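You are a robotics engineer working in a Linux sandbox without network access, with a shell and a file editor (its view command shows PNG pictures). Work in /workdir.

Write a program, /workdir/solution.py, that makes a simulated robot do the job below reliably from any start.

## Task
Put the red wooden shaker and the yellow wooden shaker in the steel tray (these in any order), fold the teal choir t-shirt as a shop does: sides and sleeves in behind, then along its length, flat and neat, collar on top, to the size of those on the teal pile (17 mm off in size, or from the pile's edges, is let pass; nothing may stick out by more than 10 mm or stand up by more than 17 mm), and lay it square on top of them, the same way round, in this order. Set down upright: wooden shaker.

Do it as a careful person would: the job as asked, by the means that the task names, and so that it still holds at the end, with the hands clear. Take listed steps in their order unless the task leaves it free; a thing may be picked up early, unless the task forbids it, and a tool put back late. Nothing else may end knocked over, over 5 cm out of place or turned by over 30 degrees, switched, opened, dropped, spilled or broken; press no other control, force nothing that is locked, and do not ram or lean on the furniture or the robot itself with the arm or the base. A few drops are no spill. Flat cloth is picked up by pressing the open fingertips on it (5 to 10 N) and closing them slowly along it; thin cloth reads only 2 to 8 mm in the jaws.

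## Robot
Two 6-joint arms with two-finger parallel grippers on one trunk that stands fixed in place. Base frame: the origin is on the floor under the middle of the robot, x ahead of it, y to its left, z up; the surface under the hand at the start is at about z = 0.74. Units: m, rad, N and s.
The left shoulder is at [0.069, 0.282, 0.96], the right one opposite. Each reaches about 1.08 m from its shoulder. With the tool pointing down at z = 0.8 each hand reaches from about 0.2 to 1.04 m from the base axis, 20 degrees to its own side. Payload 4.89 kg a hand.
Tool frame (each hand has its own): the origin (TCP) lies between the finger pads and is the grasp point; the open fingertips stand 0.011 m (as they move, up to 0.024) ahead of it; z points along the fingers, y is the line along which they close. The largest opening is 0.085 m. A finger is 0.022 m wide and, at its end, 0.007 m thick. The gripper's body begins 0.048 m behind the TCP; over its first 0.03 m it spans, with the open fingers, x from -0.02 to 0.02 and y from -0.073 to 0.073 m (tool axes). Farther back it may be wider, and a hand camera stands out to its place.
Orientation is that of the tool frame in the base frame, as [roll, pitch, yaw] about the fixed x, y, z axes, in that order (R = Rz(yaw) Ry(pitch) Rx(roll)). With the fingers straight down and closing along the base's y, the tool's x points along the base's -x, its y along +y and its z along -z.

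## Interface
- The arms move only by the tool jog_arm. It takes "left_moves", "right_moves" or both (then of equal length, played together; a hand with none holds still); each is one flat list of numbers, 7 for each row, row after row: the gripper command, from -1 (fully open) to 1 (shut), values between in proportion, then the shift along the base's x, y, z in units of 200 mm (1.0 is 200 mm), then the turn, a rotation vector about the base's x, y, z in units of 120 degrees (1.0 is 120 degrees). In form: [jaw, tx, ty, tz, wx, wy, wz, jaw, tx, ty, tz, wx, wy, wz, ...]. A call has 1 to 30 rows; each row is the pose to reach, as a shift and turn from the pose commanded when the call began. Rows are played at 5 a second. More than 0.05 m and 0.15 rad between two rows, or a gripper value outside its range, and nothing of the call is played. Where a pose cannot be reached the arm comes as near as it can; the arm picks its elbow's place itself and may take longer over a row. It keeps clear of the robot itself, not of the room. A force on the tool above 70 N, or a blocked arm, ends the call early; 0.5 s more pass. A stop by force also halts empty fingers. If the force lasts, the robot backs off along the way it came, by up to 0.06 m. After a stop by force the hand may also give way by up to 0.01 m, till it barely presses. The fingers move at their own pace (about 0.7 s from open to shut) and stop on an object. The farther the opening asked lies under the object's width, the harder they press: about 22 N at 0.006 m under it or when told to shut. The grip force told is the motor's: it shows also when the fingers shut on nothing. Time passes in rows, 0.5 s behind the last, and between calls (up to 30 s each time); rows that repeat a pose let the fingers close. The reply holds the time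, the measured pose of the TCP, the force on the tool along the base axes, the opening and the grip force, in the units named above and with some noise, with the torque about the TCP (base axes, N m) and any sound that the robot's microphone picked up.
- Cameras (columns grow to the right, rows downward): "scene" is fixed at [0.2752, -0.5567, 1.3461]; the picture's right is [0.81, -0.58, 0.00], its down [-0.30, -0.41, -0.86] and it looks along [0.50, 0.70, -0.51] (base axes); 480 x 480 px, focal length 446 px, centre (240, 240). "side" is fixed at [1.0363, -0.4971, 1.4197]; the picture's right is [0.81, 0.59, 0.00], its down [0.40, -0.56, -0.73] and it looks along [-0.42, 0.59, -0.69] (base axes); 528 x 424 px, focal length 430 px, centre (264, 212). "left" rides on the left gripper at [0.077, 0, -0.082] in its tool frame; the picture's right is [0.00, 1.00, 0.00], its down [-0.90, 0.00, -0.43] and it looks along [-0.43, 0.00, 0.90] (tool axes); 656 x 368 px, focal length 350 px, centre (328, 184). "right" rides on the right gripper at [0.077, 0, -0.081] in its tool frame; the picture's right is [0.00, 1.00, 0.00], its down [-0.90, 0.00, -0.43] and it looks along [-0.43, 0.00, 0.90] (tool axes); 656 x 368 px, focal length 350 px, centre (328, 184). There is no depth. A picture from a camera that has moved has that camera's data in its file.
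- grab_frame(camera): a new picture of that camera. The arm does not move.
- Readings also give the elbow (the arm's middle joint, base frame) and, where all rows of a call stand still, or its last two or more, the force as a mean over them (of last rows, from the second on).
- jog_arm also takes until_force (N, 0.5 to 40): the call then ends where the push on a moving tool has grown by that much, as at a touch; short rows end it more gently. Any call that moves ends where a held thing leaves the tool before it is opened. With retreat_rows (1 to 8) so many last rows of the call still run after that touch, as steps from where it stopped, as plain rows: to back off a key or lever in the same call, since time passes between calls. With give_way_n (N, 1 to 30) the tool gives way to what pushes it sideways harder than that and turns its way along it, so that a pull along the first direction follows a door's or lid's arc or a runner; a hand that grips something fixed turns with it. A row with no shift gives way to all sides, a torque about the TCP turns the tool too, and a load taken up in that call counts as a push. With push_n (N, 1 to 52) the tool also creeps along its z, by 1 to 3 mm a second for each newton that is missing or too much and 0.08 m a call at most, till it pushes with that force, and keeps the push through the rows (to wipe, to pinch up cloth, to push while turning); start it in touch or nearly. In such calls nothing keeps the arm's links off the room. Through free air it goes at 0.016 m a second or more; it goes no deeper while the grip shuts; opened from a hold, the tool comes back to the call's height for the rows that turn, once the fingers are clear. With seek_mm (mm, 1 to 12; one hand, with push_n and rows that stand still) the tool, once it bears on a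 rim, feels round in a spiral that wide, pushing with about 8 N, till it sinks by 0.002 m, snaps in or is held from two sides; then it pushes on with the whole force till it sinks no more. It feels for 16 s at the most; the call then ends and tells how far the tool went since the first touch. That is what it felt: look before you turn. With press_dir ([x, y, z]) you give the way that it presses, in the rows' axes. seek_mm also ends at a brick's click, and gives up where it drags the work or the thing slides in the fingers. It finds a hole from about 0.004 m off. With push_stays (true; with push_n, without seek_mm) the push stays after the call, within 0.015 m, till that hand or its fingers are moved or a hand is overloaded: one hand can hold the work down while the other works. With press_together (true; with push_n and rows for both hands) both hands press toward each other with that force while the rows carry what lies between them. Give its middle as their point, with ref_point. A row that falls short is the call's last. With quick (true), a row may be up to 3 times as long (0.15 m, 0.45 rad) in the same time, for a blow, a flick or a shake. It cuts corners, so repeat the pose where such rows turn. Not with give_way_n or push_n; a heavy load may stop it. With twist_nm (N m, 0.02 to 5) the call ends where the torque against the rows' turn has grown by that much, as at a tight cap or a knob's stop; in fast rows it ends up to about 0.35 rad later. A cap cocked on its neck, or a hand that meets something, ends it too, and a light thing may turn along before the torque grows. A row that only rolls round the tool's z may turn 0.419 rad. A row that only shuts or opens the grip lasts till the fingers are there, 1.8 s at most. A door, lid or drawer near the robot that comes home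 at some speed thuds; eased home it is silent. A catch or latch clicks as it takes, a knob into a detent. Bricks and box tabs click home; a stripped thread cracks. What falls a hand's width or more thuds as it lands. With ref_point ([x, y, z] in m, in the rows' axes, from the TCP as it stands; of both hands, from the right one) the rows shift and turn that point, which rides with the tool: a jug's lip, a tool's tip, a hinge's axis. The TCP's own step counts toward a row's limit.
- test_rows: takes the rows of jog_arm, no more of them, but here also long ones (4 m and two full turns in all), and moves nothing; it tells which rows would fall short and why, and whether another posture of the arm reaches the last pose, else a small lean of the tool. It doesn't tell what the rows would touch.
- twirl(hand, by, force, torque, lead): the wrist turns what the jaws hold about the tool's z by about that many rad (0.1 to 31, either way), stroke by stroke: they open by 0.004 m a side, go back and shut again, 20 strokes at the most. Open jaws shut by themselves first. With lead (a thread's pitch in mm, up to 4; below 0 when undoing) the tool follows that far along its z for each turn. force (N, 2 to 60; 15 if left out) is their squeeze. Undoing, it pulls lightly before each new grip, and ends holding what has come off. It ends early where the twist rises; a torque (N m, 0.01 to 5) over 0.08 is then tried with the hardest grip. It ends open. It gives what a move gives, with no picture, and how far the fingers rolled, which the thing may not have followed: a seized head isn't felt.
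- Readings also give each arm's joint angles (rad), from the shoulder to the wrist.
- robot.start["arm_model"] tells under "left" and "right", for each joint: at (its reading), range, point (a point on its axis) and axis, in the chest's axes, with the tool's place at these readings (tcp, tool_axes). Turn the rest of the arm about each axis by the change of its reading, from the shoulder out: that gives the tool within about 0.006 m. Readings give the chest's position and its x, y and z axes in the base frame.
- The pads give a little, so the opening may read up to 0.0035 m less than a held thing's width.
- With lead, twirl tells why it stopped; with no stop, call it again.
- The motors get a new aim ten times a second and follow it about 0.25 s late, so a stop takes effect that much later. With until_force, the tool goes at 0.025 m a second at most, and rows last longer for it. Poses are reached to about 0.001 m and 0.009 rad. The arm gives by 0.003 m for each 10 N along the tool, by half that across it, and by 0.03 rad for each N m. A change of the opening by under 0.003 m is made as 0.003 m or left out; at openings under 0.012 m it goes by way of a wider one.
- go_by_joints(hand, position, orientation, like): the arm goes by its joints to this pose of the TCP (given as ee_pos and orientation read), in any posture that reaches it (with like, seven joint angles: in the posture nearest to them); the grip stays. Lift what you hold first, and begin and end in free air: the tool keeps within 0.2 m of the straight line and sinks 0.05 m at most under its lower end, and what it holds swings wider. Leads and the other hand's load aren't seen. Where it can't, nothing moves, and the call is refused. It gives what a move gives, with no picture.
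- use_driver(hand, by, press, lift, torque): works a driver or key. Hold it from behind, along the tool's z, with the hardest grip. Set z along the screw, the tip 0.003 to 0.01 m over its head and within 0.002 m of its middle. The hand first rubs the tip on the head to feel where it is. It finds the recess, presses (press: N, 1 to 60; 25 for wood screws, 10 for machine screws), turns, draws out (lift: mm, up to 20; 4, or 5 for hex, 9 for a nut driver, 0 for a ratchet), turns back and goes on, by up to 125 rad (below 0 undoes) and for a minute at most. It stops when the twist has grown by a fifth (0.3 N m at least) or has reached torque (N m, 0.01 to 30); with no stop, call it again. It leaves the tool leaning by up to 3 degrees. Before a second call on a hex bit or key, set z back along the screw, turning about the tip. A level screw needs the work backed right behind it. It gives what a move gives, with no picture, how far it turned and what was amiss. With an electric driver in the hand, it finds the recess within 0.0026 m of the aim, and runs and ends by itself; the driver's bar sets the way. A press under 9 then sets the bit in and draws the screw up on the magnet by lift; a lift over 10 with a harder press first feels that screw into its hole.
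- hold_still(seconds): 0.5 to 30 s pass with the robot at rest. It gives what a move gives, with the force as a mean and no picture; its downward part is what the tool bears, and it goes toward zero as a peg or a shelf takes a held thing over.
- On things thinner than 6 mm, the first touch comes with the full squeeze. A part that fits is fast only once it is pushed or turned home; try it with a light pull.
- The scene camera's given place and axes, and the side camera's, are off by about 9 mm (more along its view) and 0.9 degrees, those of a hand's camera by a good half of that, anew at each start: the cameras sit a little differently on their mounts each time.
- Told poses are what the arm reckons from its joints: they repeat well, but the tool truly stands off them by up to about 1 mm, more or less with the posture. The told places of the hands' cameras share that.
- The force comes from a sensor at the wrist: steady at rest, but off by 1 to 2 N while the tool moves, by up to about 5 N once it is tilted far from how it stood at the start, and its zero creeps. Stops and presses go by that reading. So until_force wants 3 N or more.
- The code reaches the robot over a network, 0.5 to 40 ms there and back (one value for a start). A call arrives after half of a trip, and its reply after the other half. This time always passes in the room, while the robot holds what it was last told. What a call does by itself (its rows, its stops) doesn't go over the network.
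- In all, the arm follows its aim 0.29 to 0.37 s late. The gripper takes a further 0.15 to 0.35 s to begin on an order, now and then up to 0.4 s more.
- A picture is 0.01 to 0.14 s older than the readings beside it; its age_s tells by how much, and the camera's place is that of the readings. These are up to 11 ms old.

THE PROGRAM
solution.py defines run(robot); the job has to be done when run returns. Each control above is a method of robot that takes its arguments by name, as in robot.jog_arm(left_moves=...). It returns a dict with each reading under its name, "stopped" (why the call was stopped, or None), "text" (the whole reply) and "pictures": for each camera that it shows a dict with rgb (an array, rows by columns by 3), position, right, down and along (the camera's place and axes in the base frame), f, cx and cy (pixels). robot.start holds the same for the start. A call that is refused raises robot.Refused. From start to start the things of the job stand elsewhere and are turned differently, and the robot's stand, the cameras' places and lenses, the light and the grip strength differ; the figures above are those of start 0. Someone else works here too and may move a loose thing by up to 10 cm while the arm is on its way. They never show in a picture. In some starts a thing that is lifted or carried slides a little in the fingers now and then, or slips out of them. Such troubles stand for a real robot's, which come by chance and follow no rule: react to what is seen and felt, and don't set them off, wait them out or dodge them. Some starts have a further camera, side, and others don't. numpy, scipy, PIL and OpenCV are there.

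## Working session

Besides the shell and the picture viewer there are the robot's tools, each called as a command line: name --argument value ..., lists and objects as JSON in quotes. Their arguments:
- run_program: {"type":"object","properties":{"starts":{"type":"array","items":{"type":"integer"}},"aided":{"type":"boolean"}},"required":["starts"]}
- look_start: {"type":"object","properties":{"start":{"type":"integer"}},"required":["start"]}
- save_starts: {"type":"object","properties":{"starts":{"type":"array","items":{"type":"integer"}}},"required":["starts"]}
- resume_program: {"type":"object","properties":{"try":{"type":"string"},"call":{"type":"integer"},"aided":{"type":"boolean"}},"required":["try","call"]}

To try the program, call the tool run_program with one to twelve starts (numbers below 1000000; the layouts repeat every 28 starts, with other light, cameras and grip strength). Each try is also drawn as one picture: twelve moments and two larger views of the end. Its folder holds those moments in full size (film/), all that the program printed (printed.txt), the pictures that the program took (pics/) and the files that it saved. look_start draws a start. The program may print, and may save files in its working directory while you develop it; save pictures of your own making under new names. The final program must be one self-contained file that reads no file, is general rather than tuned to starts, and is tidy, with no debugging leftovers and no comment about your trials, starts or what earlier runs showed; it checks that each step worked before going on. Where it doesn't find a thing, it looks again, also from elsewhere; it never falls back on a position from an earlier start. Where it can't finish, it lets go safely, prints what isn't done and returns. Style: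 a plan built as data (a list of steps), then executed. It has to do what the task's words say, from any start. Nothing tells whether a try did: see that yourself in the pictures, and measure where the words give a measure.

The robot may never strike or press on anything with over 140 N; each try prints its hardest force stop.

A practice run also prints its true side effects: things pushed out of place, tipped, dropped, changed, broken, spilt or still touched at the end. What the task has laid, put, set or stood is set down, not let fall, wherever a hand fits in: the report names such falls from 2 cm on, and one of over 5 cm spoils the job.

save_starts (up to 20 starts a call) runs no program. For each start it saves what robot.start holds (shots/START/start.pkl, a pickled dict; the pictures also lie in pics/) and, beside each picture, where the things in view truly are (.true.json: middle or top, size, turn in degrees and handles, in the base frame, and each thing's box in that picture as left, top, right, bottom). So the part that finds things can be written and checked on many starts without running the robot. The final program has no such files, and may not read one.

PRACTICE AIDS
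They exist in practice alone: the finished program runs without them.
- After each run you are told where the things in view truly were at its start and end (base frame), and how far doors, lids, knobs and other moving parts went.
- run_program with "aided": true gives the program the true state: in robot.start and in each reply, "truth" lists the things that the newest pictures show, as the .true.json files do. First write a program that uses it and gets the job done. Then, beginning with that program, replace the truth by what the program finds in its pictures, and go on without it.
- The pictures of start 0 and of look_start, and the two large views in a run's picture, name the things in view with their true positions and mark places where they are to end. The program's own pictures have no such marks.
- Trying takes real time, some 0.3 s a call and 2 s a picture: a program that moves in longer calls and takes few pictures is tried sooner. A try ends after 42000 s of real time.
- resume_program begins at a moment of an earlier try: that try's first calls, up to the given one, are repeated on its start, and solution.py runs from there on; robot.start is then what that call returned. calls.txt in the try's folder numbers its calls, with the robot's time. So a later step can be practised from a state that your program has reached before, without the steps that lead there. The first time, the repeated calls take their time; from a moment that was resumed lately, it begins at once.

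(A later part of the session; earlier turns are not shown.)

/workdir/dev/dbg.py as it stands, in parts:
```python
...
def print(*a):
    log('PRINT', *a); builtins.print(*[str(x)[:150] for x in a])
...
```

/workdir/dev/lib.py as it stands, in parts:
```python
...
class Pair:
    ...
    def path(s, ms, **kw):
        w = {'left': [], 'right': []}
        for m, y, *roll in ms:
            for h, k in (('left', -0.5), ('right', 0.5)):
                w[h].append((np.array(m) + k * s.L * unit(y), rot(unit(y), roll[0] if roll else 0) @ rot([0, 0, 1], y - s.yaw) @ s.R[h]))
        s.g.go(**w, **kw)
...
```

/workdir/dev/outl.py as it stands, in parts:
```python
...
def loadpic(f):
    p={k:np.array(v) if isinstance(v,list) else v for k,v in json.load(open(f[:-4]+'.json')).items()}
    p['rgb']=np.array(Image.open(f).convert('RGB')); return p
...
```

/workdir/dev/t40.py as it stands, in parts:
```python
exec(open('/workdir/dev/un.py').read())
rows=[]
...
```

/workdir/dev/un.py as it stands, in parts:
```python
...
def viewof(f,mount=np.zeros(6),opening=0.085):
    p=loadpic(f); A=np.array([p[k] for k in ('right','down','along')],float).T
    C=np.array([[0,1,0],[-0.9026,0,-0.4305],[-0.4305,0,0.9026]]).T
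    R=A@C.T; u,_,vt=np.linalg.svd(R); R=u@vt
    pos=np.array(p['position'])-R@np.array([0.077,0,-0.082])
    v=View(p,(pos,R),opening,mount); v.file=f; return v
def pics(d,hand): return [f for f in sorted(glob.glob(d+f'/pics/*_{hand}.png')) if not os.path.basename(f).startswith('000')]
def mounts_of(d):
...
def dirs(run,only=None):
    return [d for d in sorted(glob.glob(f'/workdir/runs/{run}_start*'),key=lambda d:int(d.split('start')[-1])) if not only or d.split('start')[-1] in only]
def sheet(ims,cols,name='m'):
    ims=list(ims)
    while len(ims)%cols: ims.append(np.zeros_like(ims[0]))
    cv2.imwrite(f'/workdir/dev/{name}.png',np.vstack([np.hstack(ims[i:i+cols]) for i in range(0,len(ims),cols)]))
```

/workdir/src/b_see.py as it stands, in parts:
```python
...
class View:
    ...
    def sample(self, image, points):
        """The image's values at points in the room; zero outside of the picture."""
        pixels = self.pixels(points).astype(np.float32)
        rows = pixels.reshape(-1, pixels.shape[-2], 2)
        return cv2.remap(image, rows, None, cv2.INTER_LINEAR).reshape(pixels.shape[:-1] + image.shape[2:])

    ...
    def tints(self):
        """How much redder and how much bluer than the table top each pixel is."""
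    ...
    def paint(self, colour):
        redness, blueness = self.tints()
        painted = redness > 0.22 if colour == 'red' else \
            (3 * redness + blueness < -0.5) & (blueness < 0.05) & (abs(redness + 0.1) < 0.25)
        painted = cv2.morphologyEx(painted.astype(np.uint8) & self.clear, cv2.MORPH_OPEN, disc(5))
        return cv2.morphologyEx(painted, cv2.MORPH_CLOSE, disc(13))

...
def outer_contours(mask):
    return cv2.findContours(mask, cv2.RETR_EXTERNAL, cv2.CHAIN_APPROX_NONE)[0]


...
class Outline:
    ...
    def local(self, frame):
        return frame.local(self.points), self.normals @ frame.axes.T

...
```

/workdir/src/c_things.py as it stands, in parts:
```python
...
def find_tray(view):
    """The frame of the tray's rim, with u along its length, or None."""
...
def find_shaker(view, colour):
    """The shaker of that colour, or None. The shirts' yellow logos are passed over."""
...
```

View /workdir/dev/m3.png

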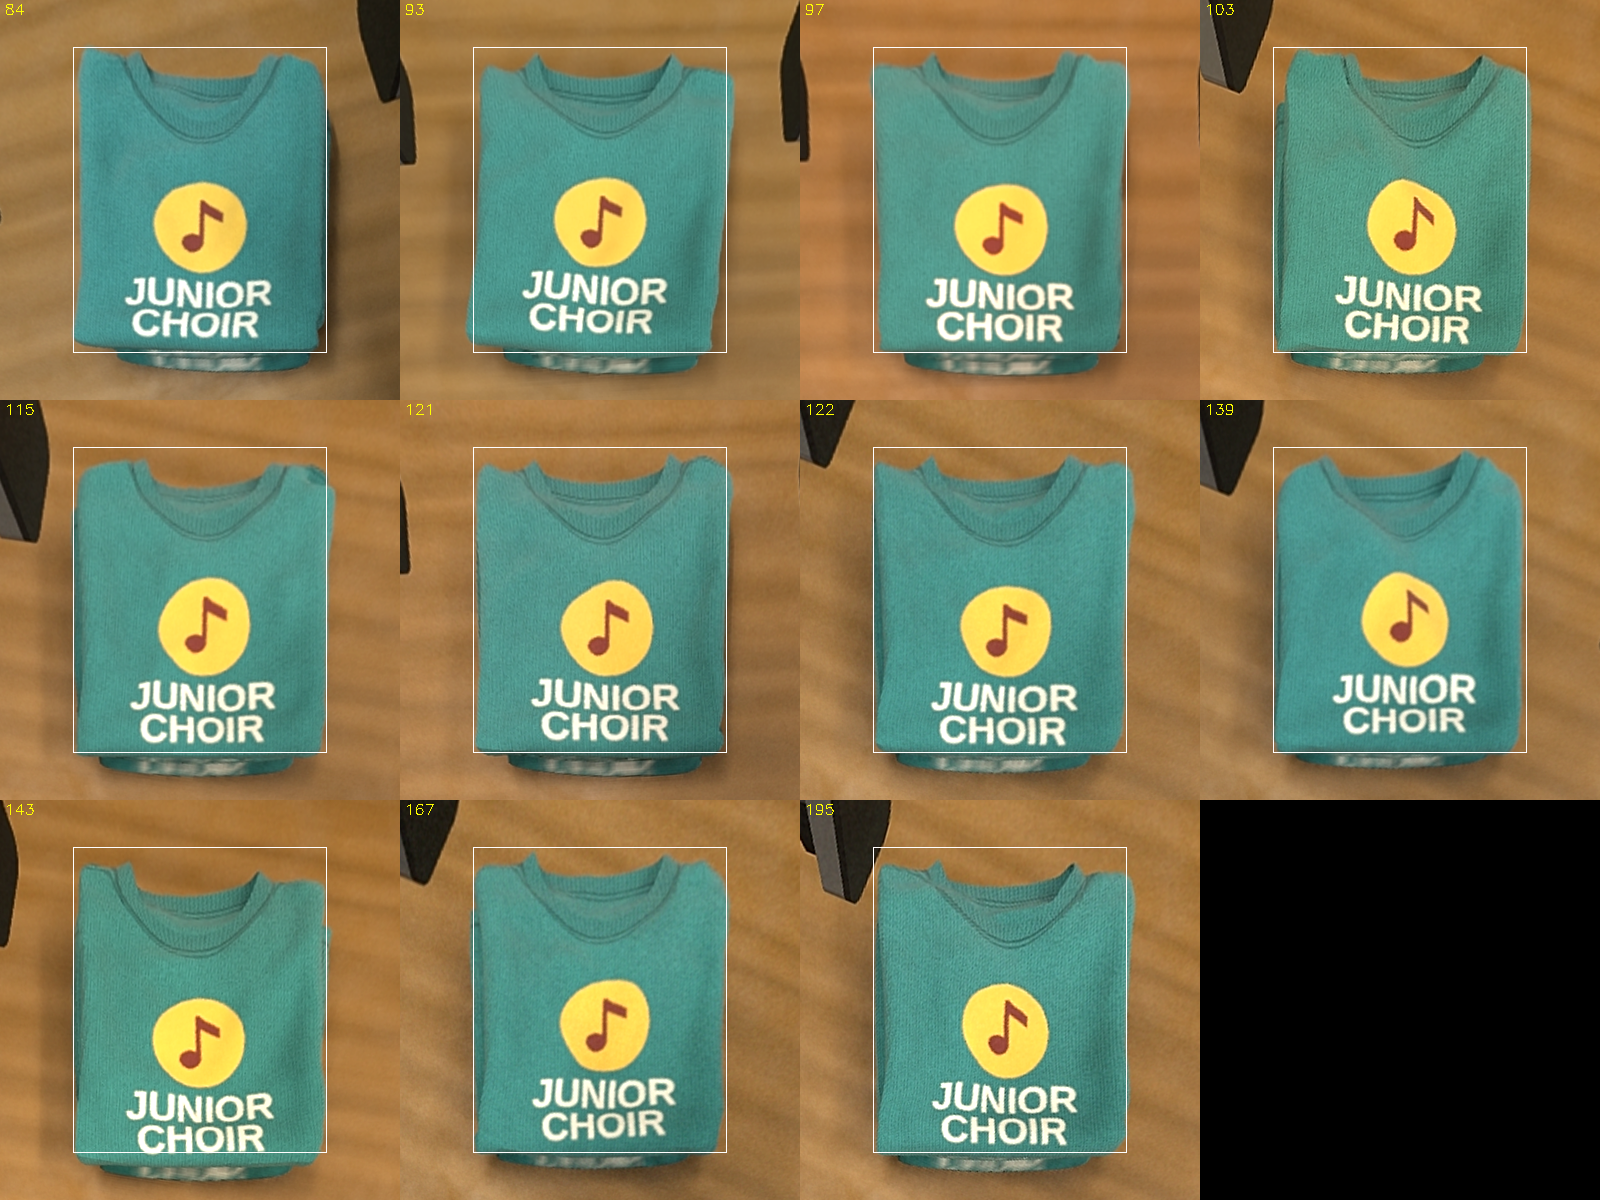

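View /workdir/dev/m2.png

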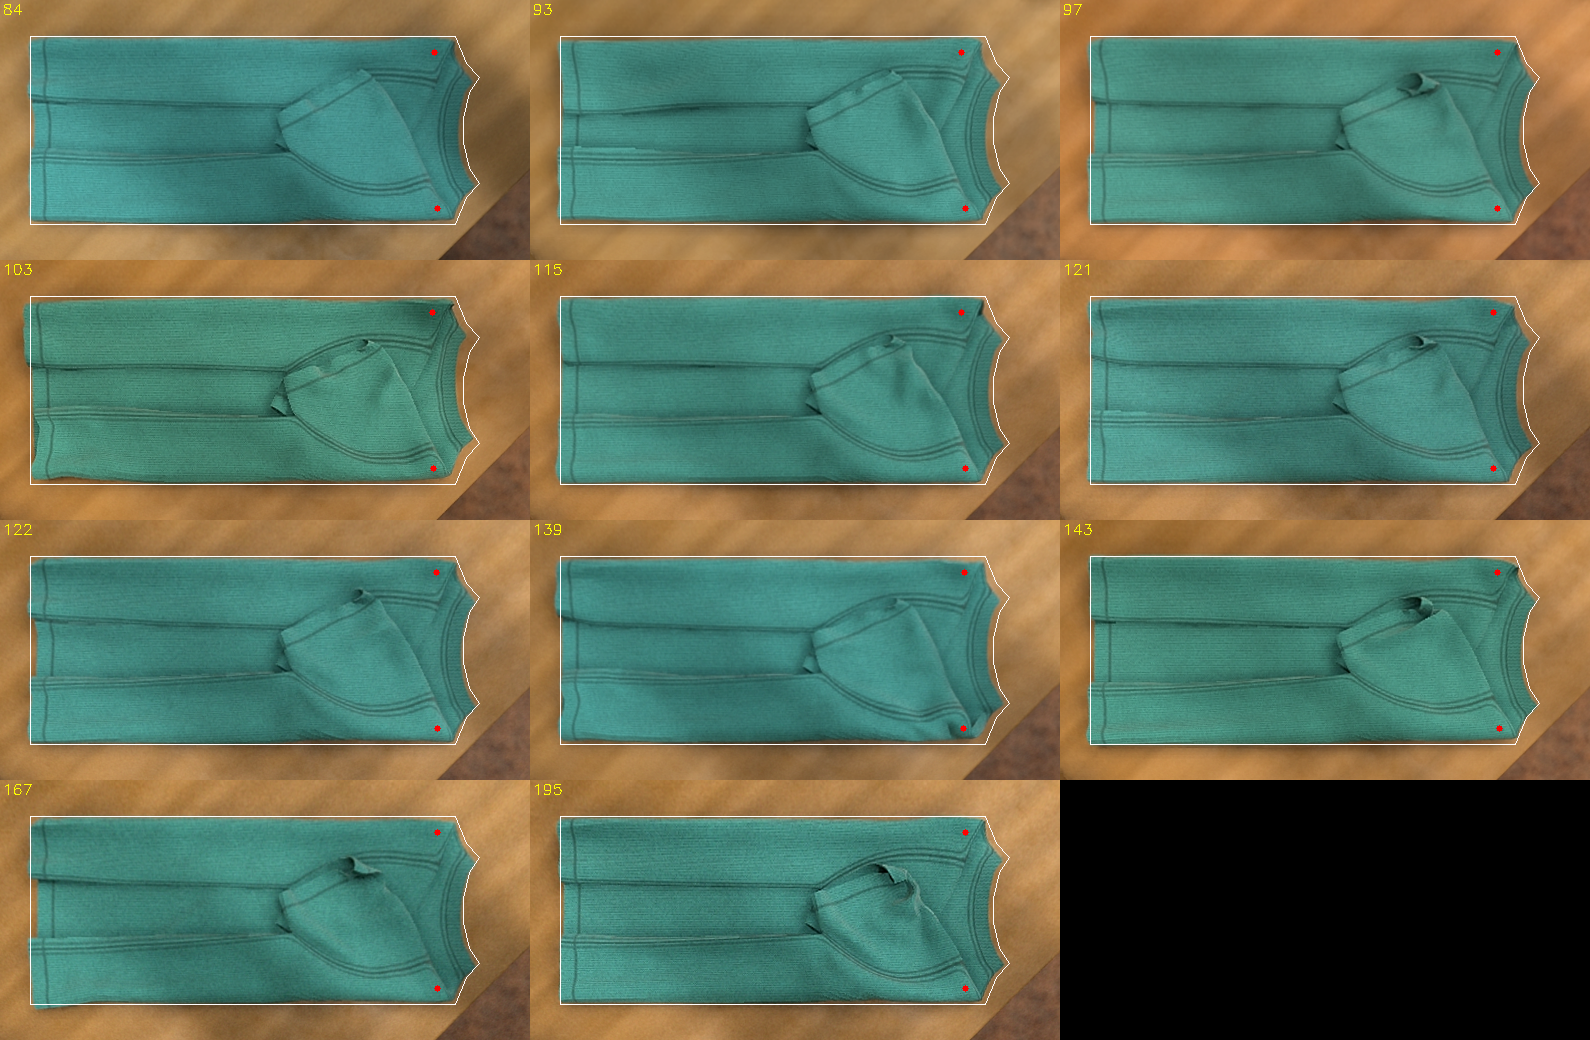

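```bash
cd /workdir; cp solution.py dev/solution_031.py; cp -r src src_bak5; cat > dev/t43.py <<'E'
exec(open('/workdir/dev/un.py').read())
d=dirs(sys.argv[1],[sys.argv[2]])[0]; a,b=int(sys.argv[3]),int(sys.argv[4]); cols=int(sys.argv[5]); W=1600//cols; ims=[]
for f in pics(d,'left'):
    n=int(os.path.basename(f)[:3])
    if a<=n<=b:
        im=cv2.resize(loadpic(f)['rgb'][...,::-1],(W,W*368//656),interpolation=cv2.INTER_AREA); cv2.putText(im,str(n),(2,14),0,.5,(0,255,255)); ims.append(im)
sheet(ims,cols)
E
python dev/t43.py 031 108 16 125 4; sed -n 12,110p runs/031_start108/calls.txt | paste - - - - -
```

```text
12 16.9 s grab_frame	13 19.8 s jog_arm	14 19.8 s grab_frame	15 21.6 s jog_arm	16 21.7 s grab_frame
17 23.1 s jog_arm	18 23.2 s grab_frame	19 25.4 s jog_arm	20 25.4 s grab_frame	21 27.5 s jog_arm
22 27.6 s grab_frame	23 29.6 s jog_arm	24 29.7 s grab_frame	25 31.1 s jog_arm	26 31.2 s grab_frame
27 33.1 s jog_arm	28 33.2 s grab_frame	29 34.8 s jog_arm	30 38.3 s jog_arm	31 40.3 s jog_arm
32 40.4 s grab_frame	33 42.4 s jog_arm	34 42.8 s jog_arm	35 44.6 s jog_arm	36 44.7 s grab_frame
37 46.5 s jog_arm	38 46.6 s grab_frame	39 48.0 s jog_arm	40 48.1 s grab_frame	41 50.2 s jog_arm
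42 50.2 s grab_frame	43 52.3 s jog_arm	44 52.3 s grab_frame	45 54.4 s jog_arm	46 54.4 s grab_frame
47 55.9 s jog_arm	48 56.0 s grab_frame	49 58.1 s jog_arm	50 58.1 s grab_frame	51 59.1 s jog_arm
52 59.2 s grab_frame	53 60.8 s jog_arm	54 64.2 s jog_arm	55 65.9 s jog_arm	56 65.9 s grab_frame
57 67.2 s jog_arm	58 67.2 s grab_frame	59 68.6 s jog_arm	60 69.5 s jog_arm	61 70.9 s jog_arm
62 72.4 s jog_arm	63 74.2 s jog_arm	64 74.3 s grab_frame	65 75.9 s jog_arm	66 75.9 s grab_frame
67 77.4 s jog_arm	68 77.4 s grab_frame	69 79.5 s jog_arm	70 79.5 s grab_frame	71 81.6 s jog_arm
72 81.7 s grab_frame	73 83.8 s jog_arm	74 83.8 s grab_frame	75 85.3 s jog_arm	76 85.3 s grab_frame
77 87.5 s jog_arm	78 87.5 s grab_frame	79 89.3 s jog_arm	80 89.3 s grab_frame	81 91.0 s jog_arm
82 94.4 s jog_arm	83 96.5 s jog_arm	84 96.5 s grab_frame	85 98.2 s jog_arm	86 98.2 s grab_frame
87 99.9 s jog_arm	88 102.6 s jog_arm	89 103.6 s jog_arm	90 104.9 s jog_arm	91 106.7 s jog_arm
92 106.8 s grab_frame	93 109.0 s jog_arm	94 109.0 s grab_frame	95 111.0 s jog_arm	96 111.0 s grab_frame
97 115.1 s jog_arm	98 115.1 s grab_frame	99 116.7 s jog_arm	100 120.0 s jog_arm	101 121.7 s jog_arm
102 125.3 s jog_arm	103 125.4 s grab_frame	104 127.4 s jog_arm	105 127.4 s grab_frame	106 128.6 s jog_arm
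107 128.6 s grab_frame	108 131.8 s jog_arm	109 131.9 s grab_frame	110 133.5 s jog_arm	
```

View /workdir/dev/m.png

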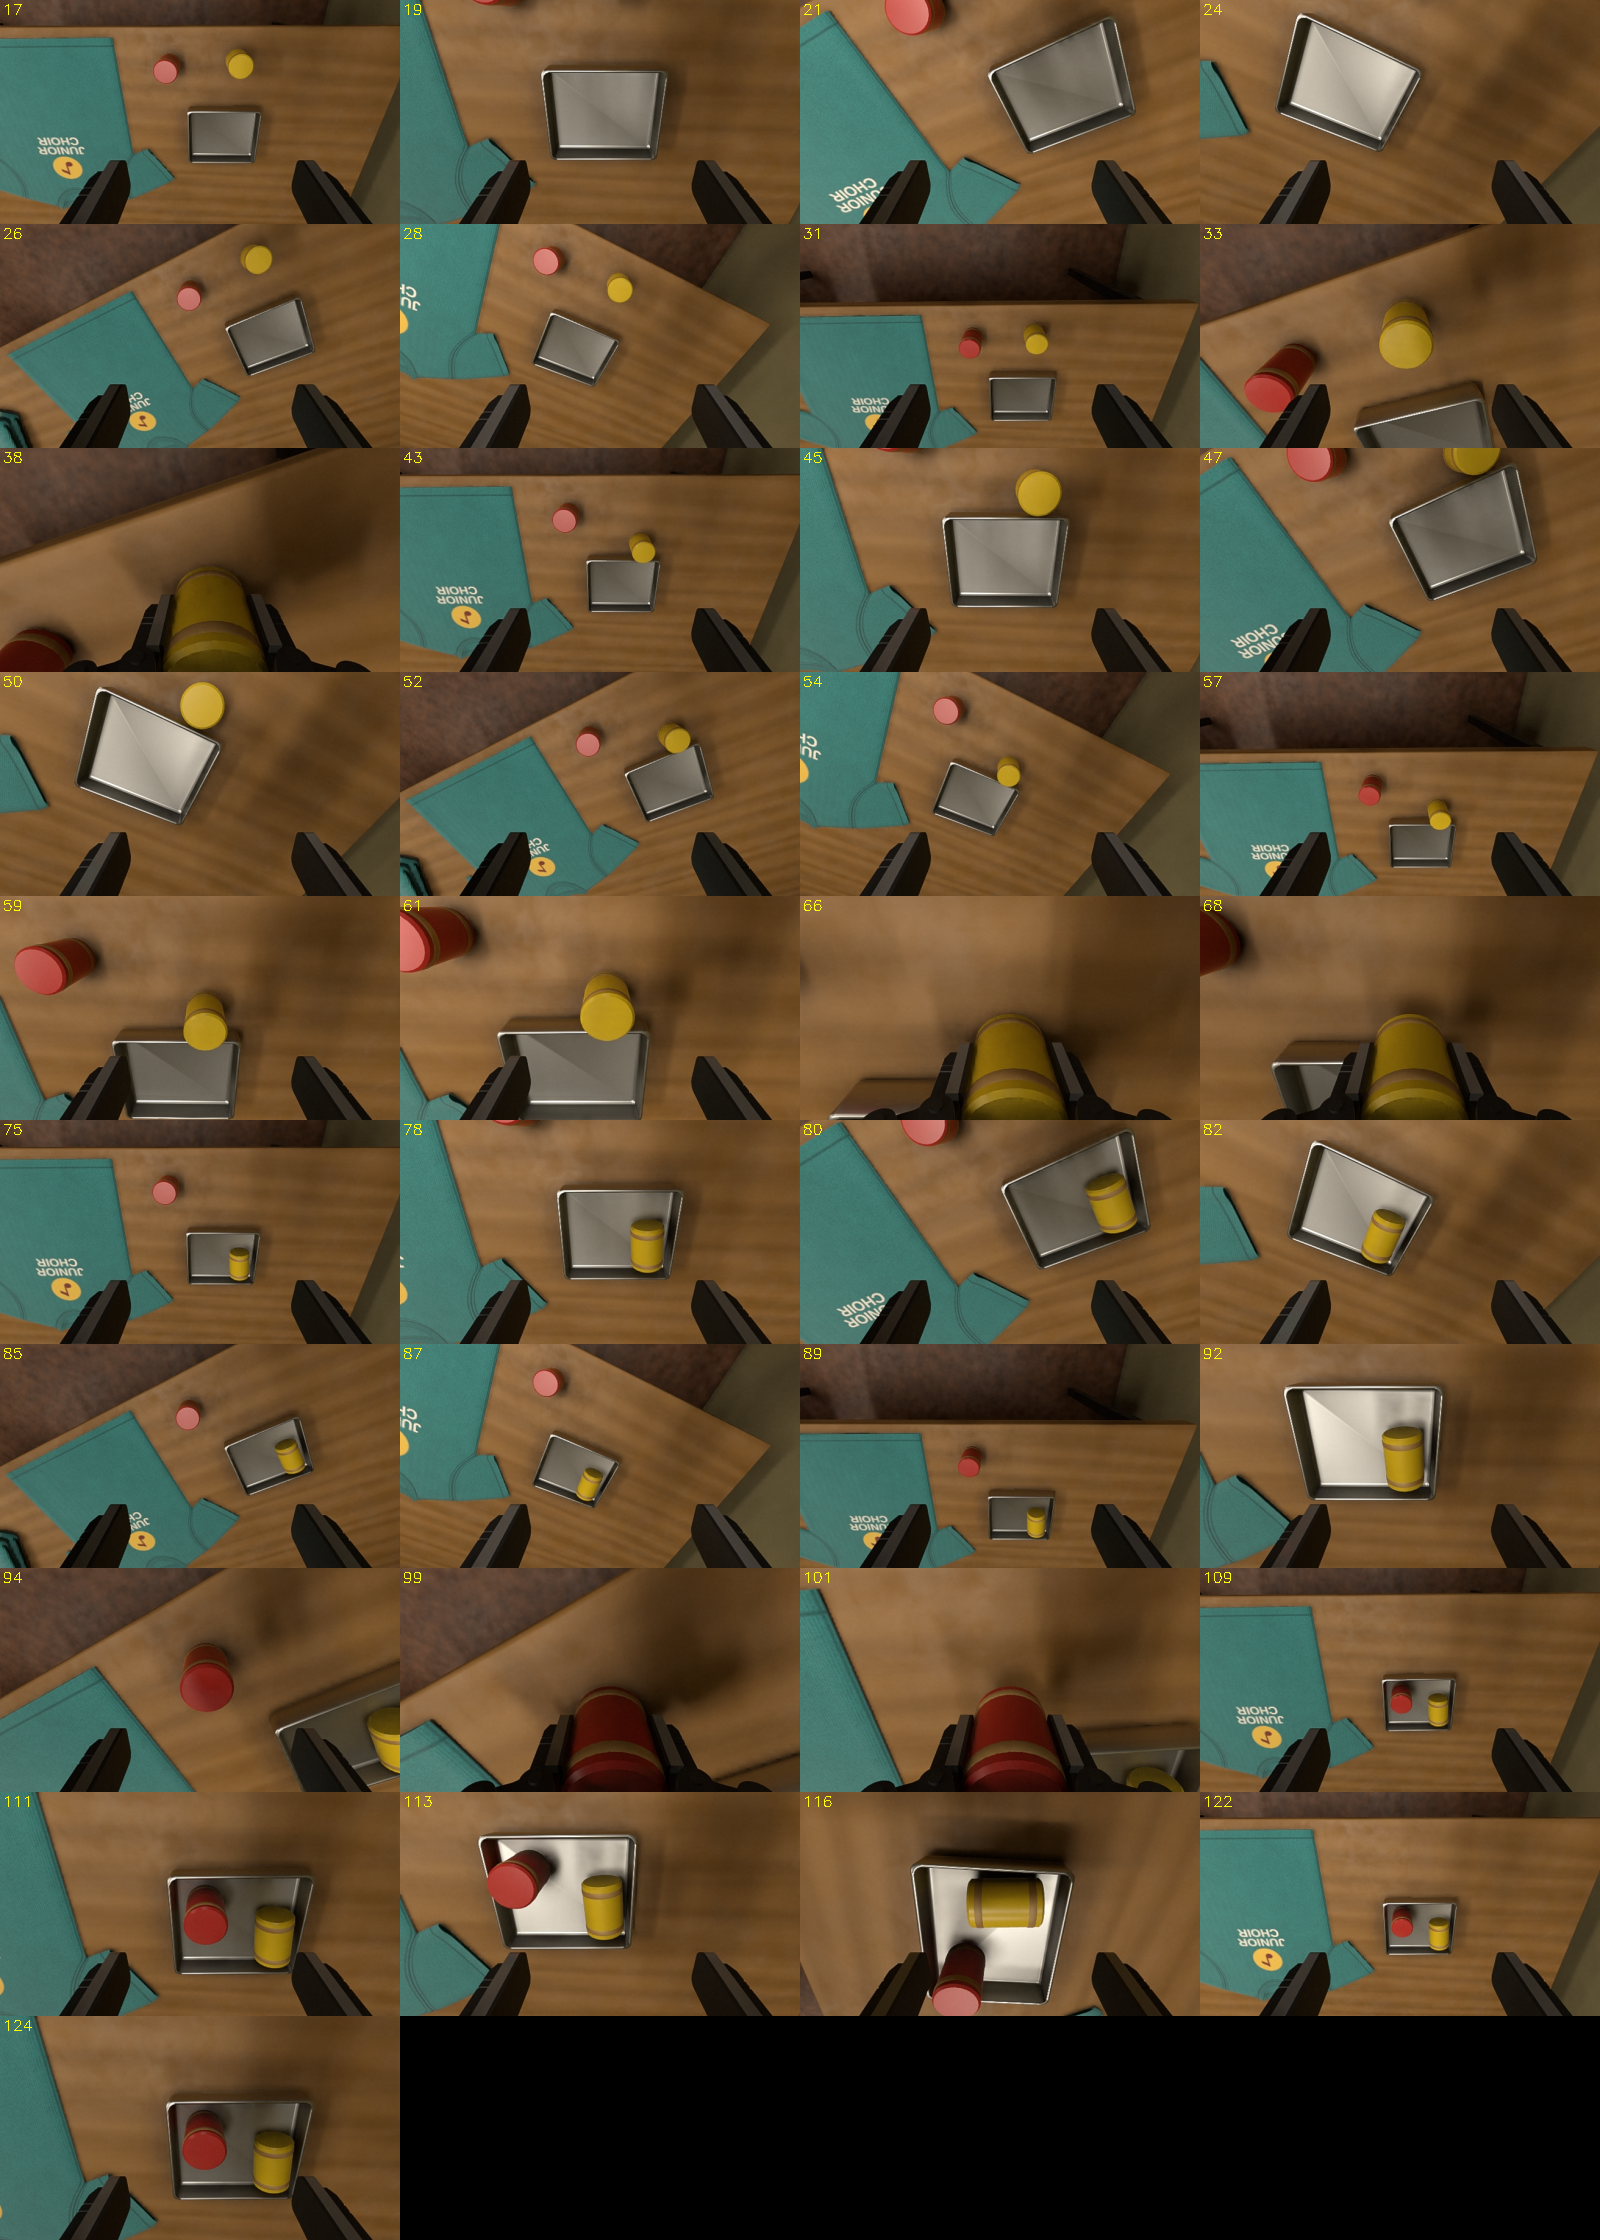

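```bash
cd /workdir; cat > dev/t44.py <<'E'
exec(open('/workdir/dev/un.py').read())
d='/workdir/runs/031_start108'; M=mounts_of(d); print(M['left'].round(4)); ims=[]
for n in (17,26,28,31):
    v=viewof(glob.glob(d+f'/pics/{n:03d}_*.png')[0],M['left']); a,b=v.tints(); P=np.array([[[.708,.084,.80]]]); L=np.log(v.rgb[...,1]+4)
    print(n,'top redness %.2f blueness %.2f bright %.2f'%(v.sample(a,P)[0,0],v.sample(b,P)[0,0],v.sample(L,P)[0,0]-np.median(L)),find_shaker(v,'red'))
    Fl=np.array([[[.55,.1,.74],[.6,.2,.74],[.58,0,.74]]]); print('   floor',v.sample(a,Fl).round(2),v.sample(b,Fl).round(2),(v.sample(L,Fl)-np.median(L)).round(2))
    if n in (17,28):
        im=v.picture['rgb'][...,::-1].copy(); cv2.drawContours(im,outer_contours(v.paint('red')),-1,(255,255,255),1); ims.append(im)
fs=[f for f in pics(d,'left') if int(os.path.basename(f)[:3])>=113]
for f in fs:
    v=viewof(f,M['left']); s=find_shaker(v,'yellow'); t=find_tray(v)
    if s and t and v.position[2]<1: print(os.path.basename(f),t.origin.round(3),round(t.heading),s.place.round(3),s.axis and round(s.axis),'local',t.local(s.place).round(3),'cam',v.position.round(3))
for n in (116,): ims.append(loadpic(glob.glob(d+f'/pics/{n:03d}_*.png')[0])['rgb'][...,::-1])
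ims.append(loadpic(fs[-4])['rgb'][...,::-1]); print(fs[-4:])
sheet(ims,2)
E
python dev/t44.py; ls runs/031_start108/film
```

```text
[-0.004  -0.0035  0.0065 -0.0029 -0.0083 -0.0052]
17 top redness 0.20 blueness 0.51 bright 0.30 None
   floor [[ 0.   -0.01  0.  ]] [[0.   0.26 0.  ]] [[-4.45 -0.58 -4.45]]
26 top redness 0.17 blueness 0.49 bright 0.34 None
   floor [[ 0.    0.   -0.02]] [[0.   0.   0.32]] [[-4.45 -4.45 -0.21]]
28 top redness 0.15 blueness 0.50 bright 0.43 None
   floor [[ 0.   -0.02  0.  ]] [[0.  0.3 0. ]] [[-4.47 -0.5  -4.47]]
31 top redness 0.63 blueness 0.43 bright -0.14 Shaker(place=array([0.70741949, 0.08505009]), axis=None, misfit=0.0006582915880754975)
   floor [[-0.06  0.15  0.01]] [[0.35 0.08 0.29]] [[-0.33 -1.22 -0.67]]
116_left.png [0.859 0.181] -88 [0.871 0.222] 6 local [-0.04   0.013] cam [0.862 0.303 0.93 ]
129_left.png [0.859 0.181] -88 [0.871 0.222] 4 local [-0.04   0.013] cam [0.863 0.303 0.93 ]
142_left.png [0.859 0.181] -88 [0.871 0.222] 6 local [-0.04   0.013] cam [0.862 0.303 0.93 ]
155_left.png [0.859 0.181] -88 [0.871 0.222] 6 local [-0.04   0.013] cam [0.862 0.302 0.93 ]
168_left.png [0.859 0.181] -88 [0.87  0.222] 6 local [-0.04   0.013] cam [0.862 0.303 0.929]
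180_left.png [0.859 0.181] -88 [0.871 0.222] 5 local [-0.04   0.013] cam [0.862 0.301 0.93 ]
193_left.png [0.859 0.181] -88 [0.871 0.222] 6 local [-0.041  0.013] cam [0.862 0.303 0.929]
['/workdir/runs/031_start108/pics/193_left.png', '/workdir/runs/031_start108/pics/198_left.png', '/workdir/runs/031_start108/pics/201_left.png', '/workdir/runs/031_start108/pics/203_left.png']
00_0s.png
01_20s.png
02_38s.png
03_50s.png
04_69s.png
05_88s.png
06_107s.png
07_129s.png
08_153s.png
09_171s.png
10_202s.png
11_226s.png
```

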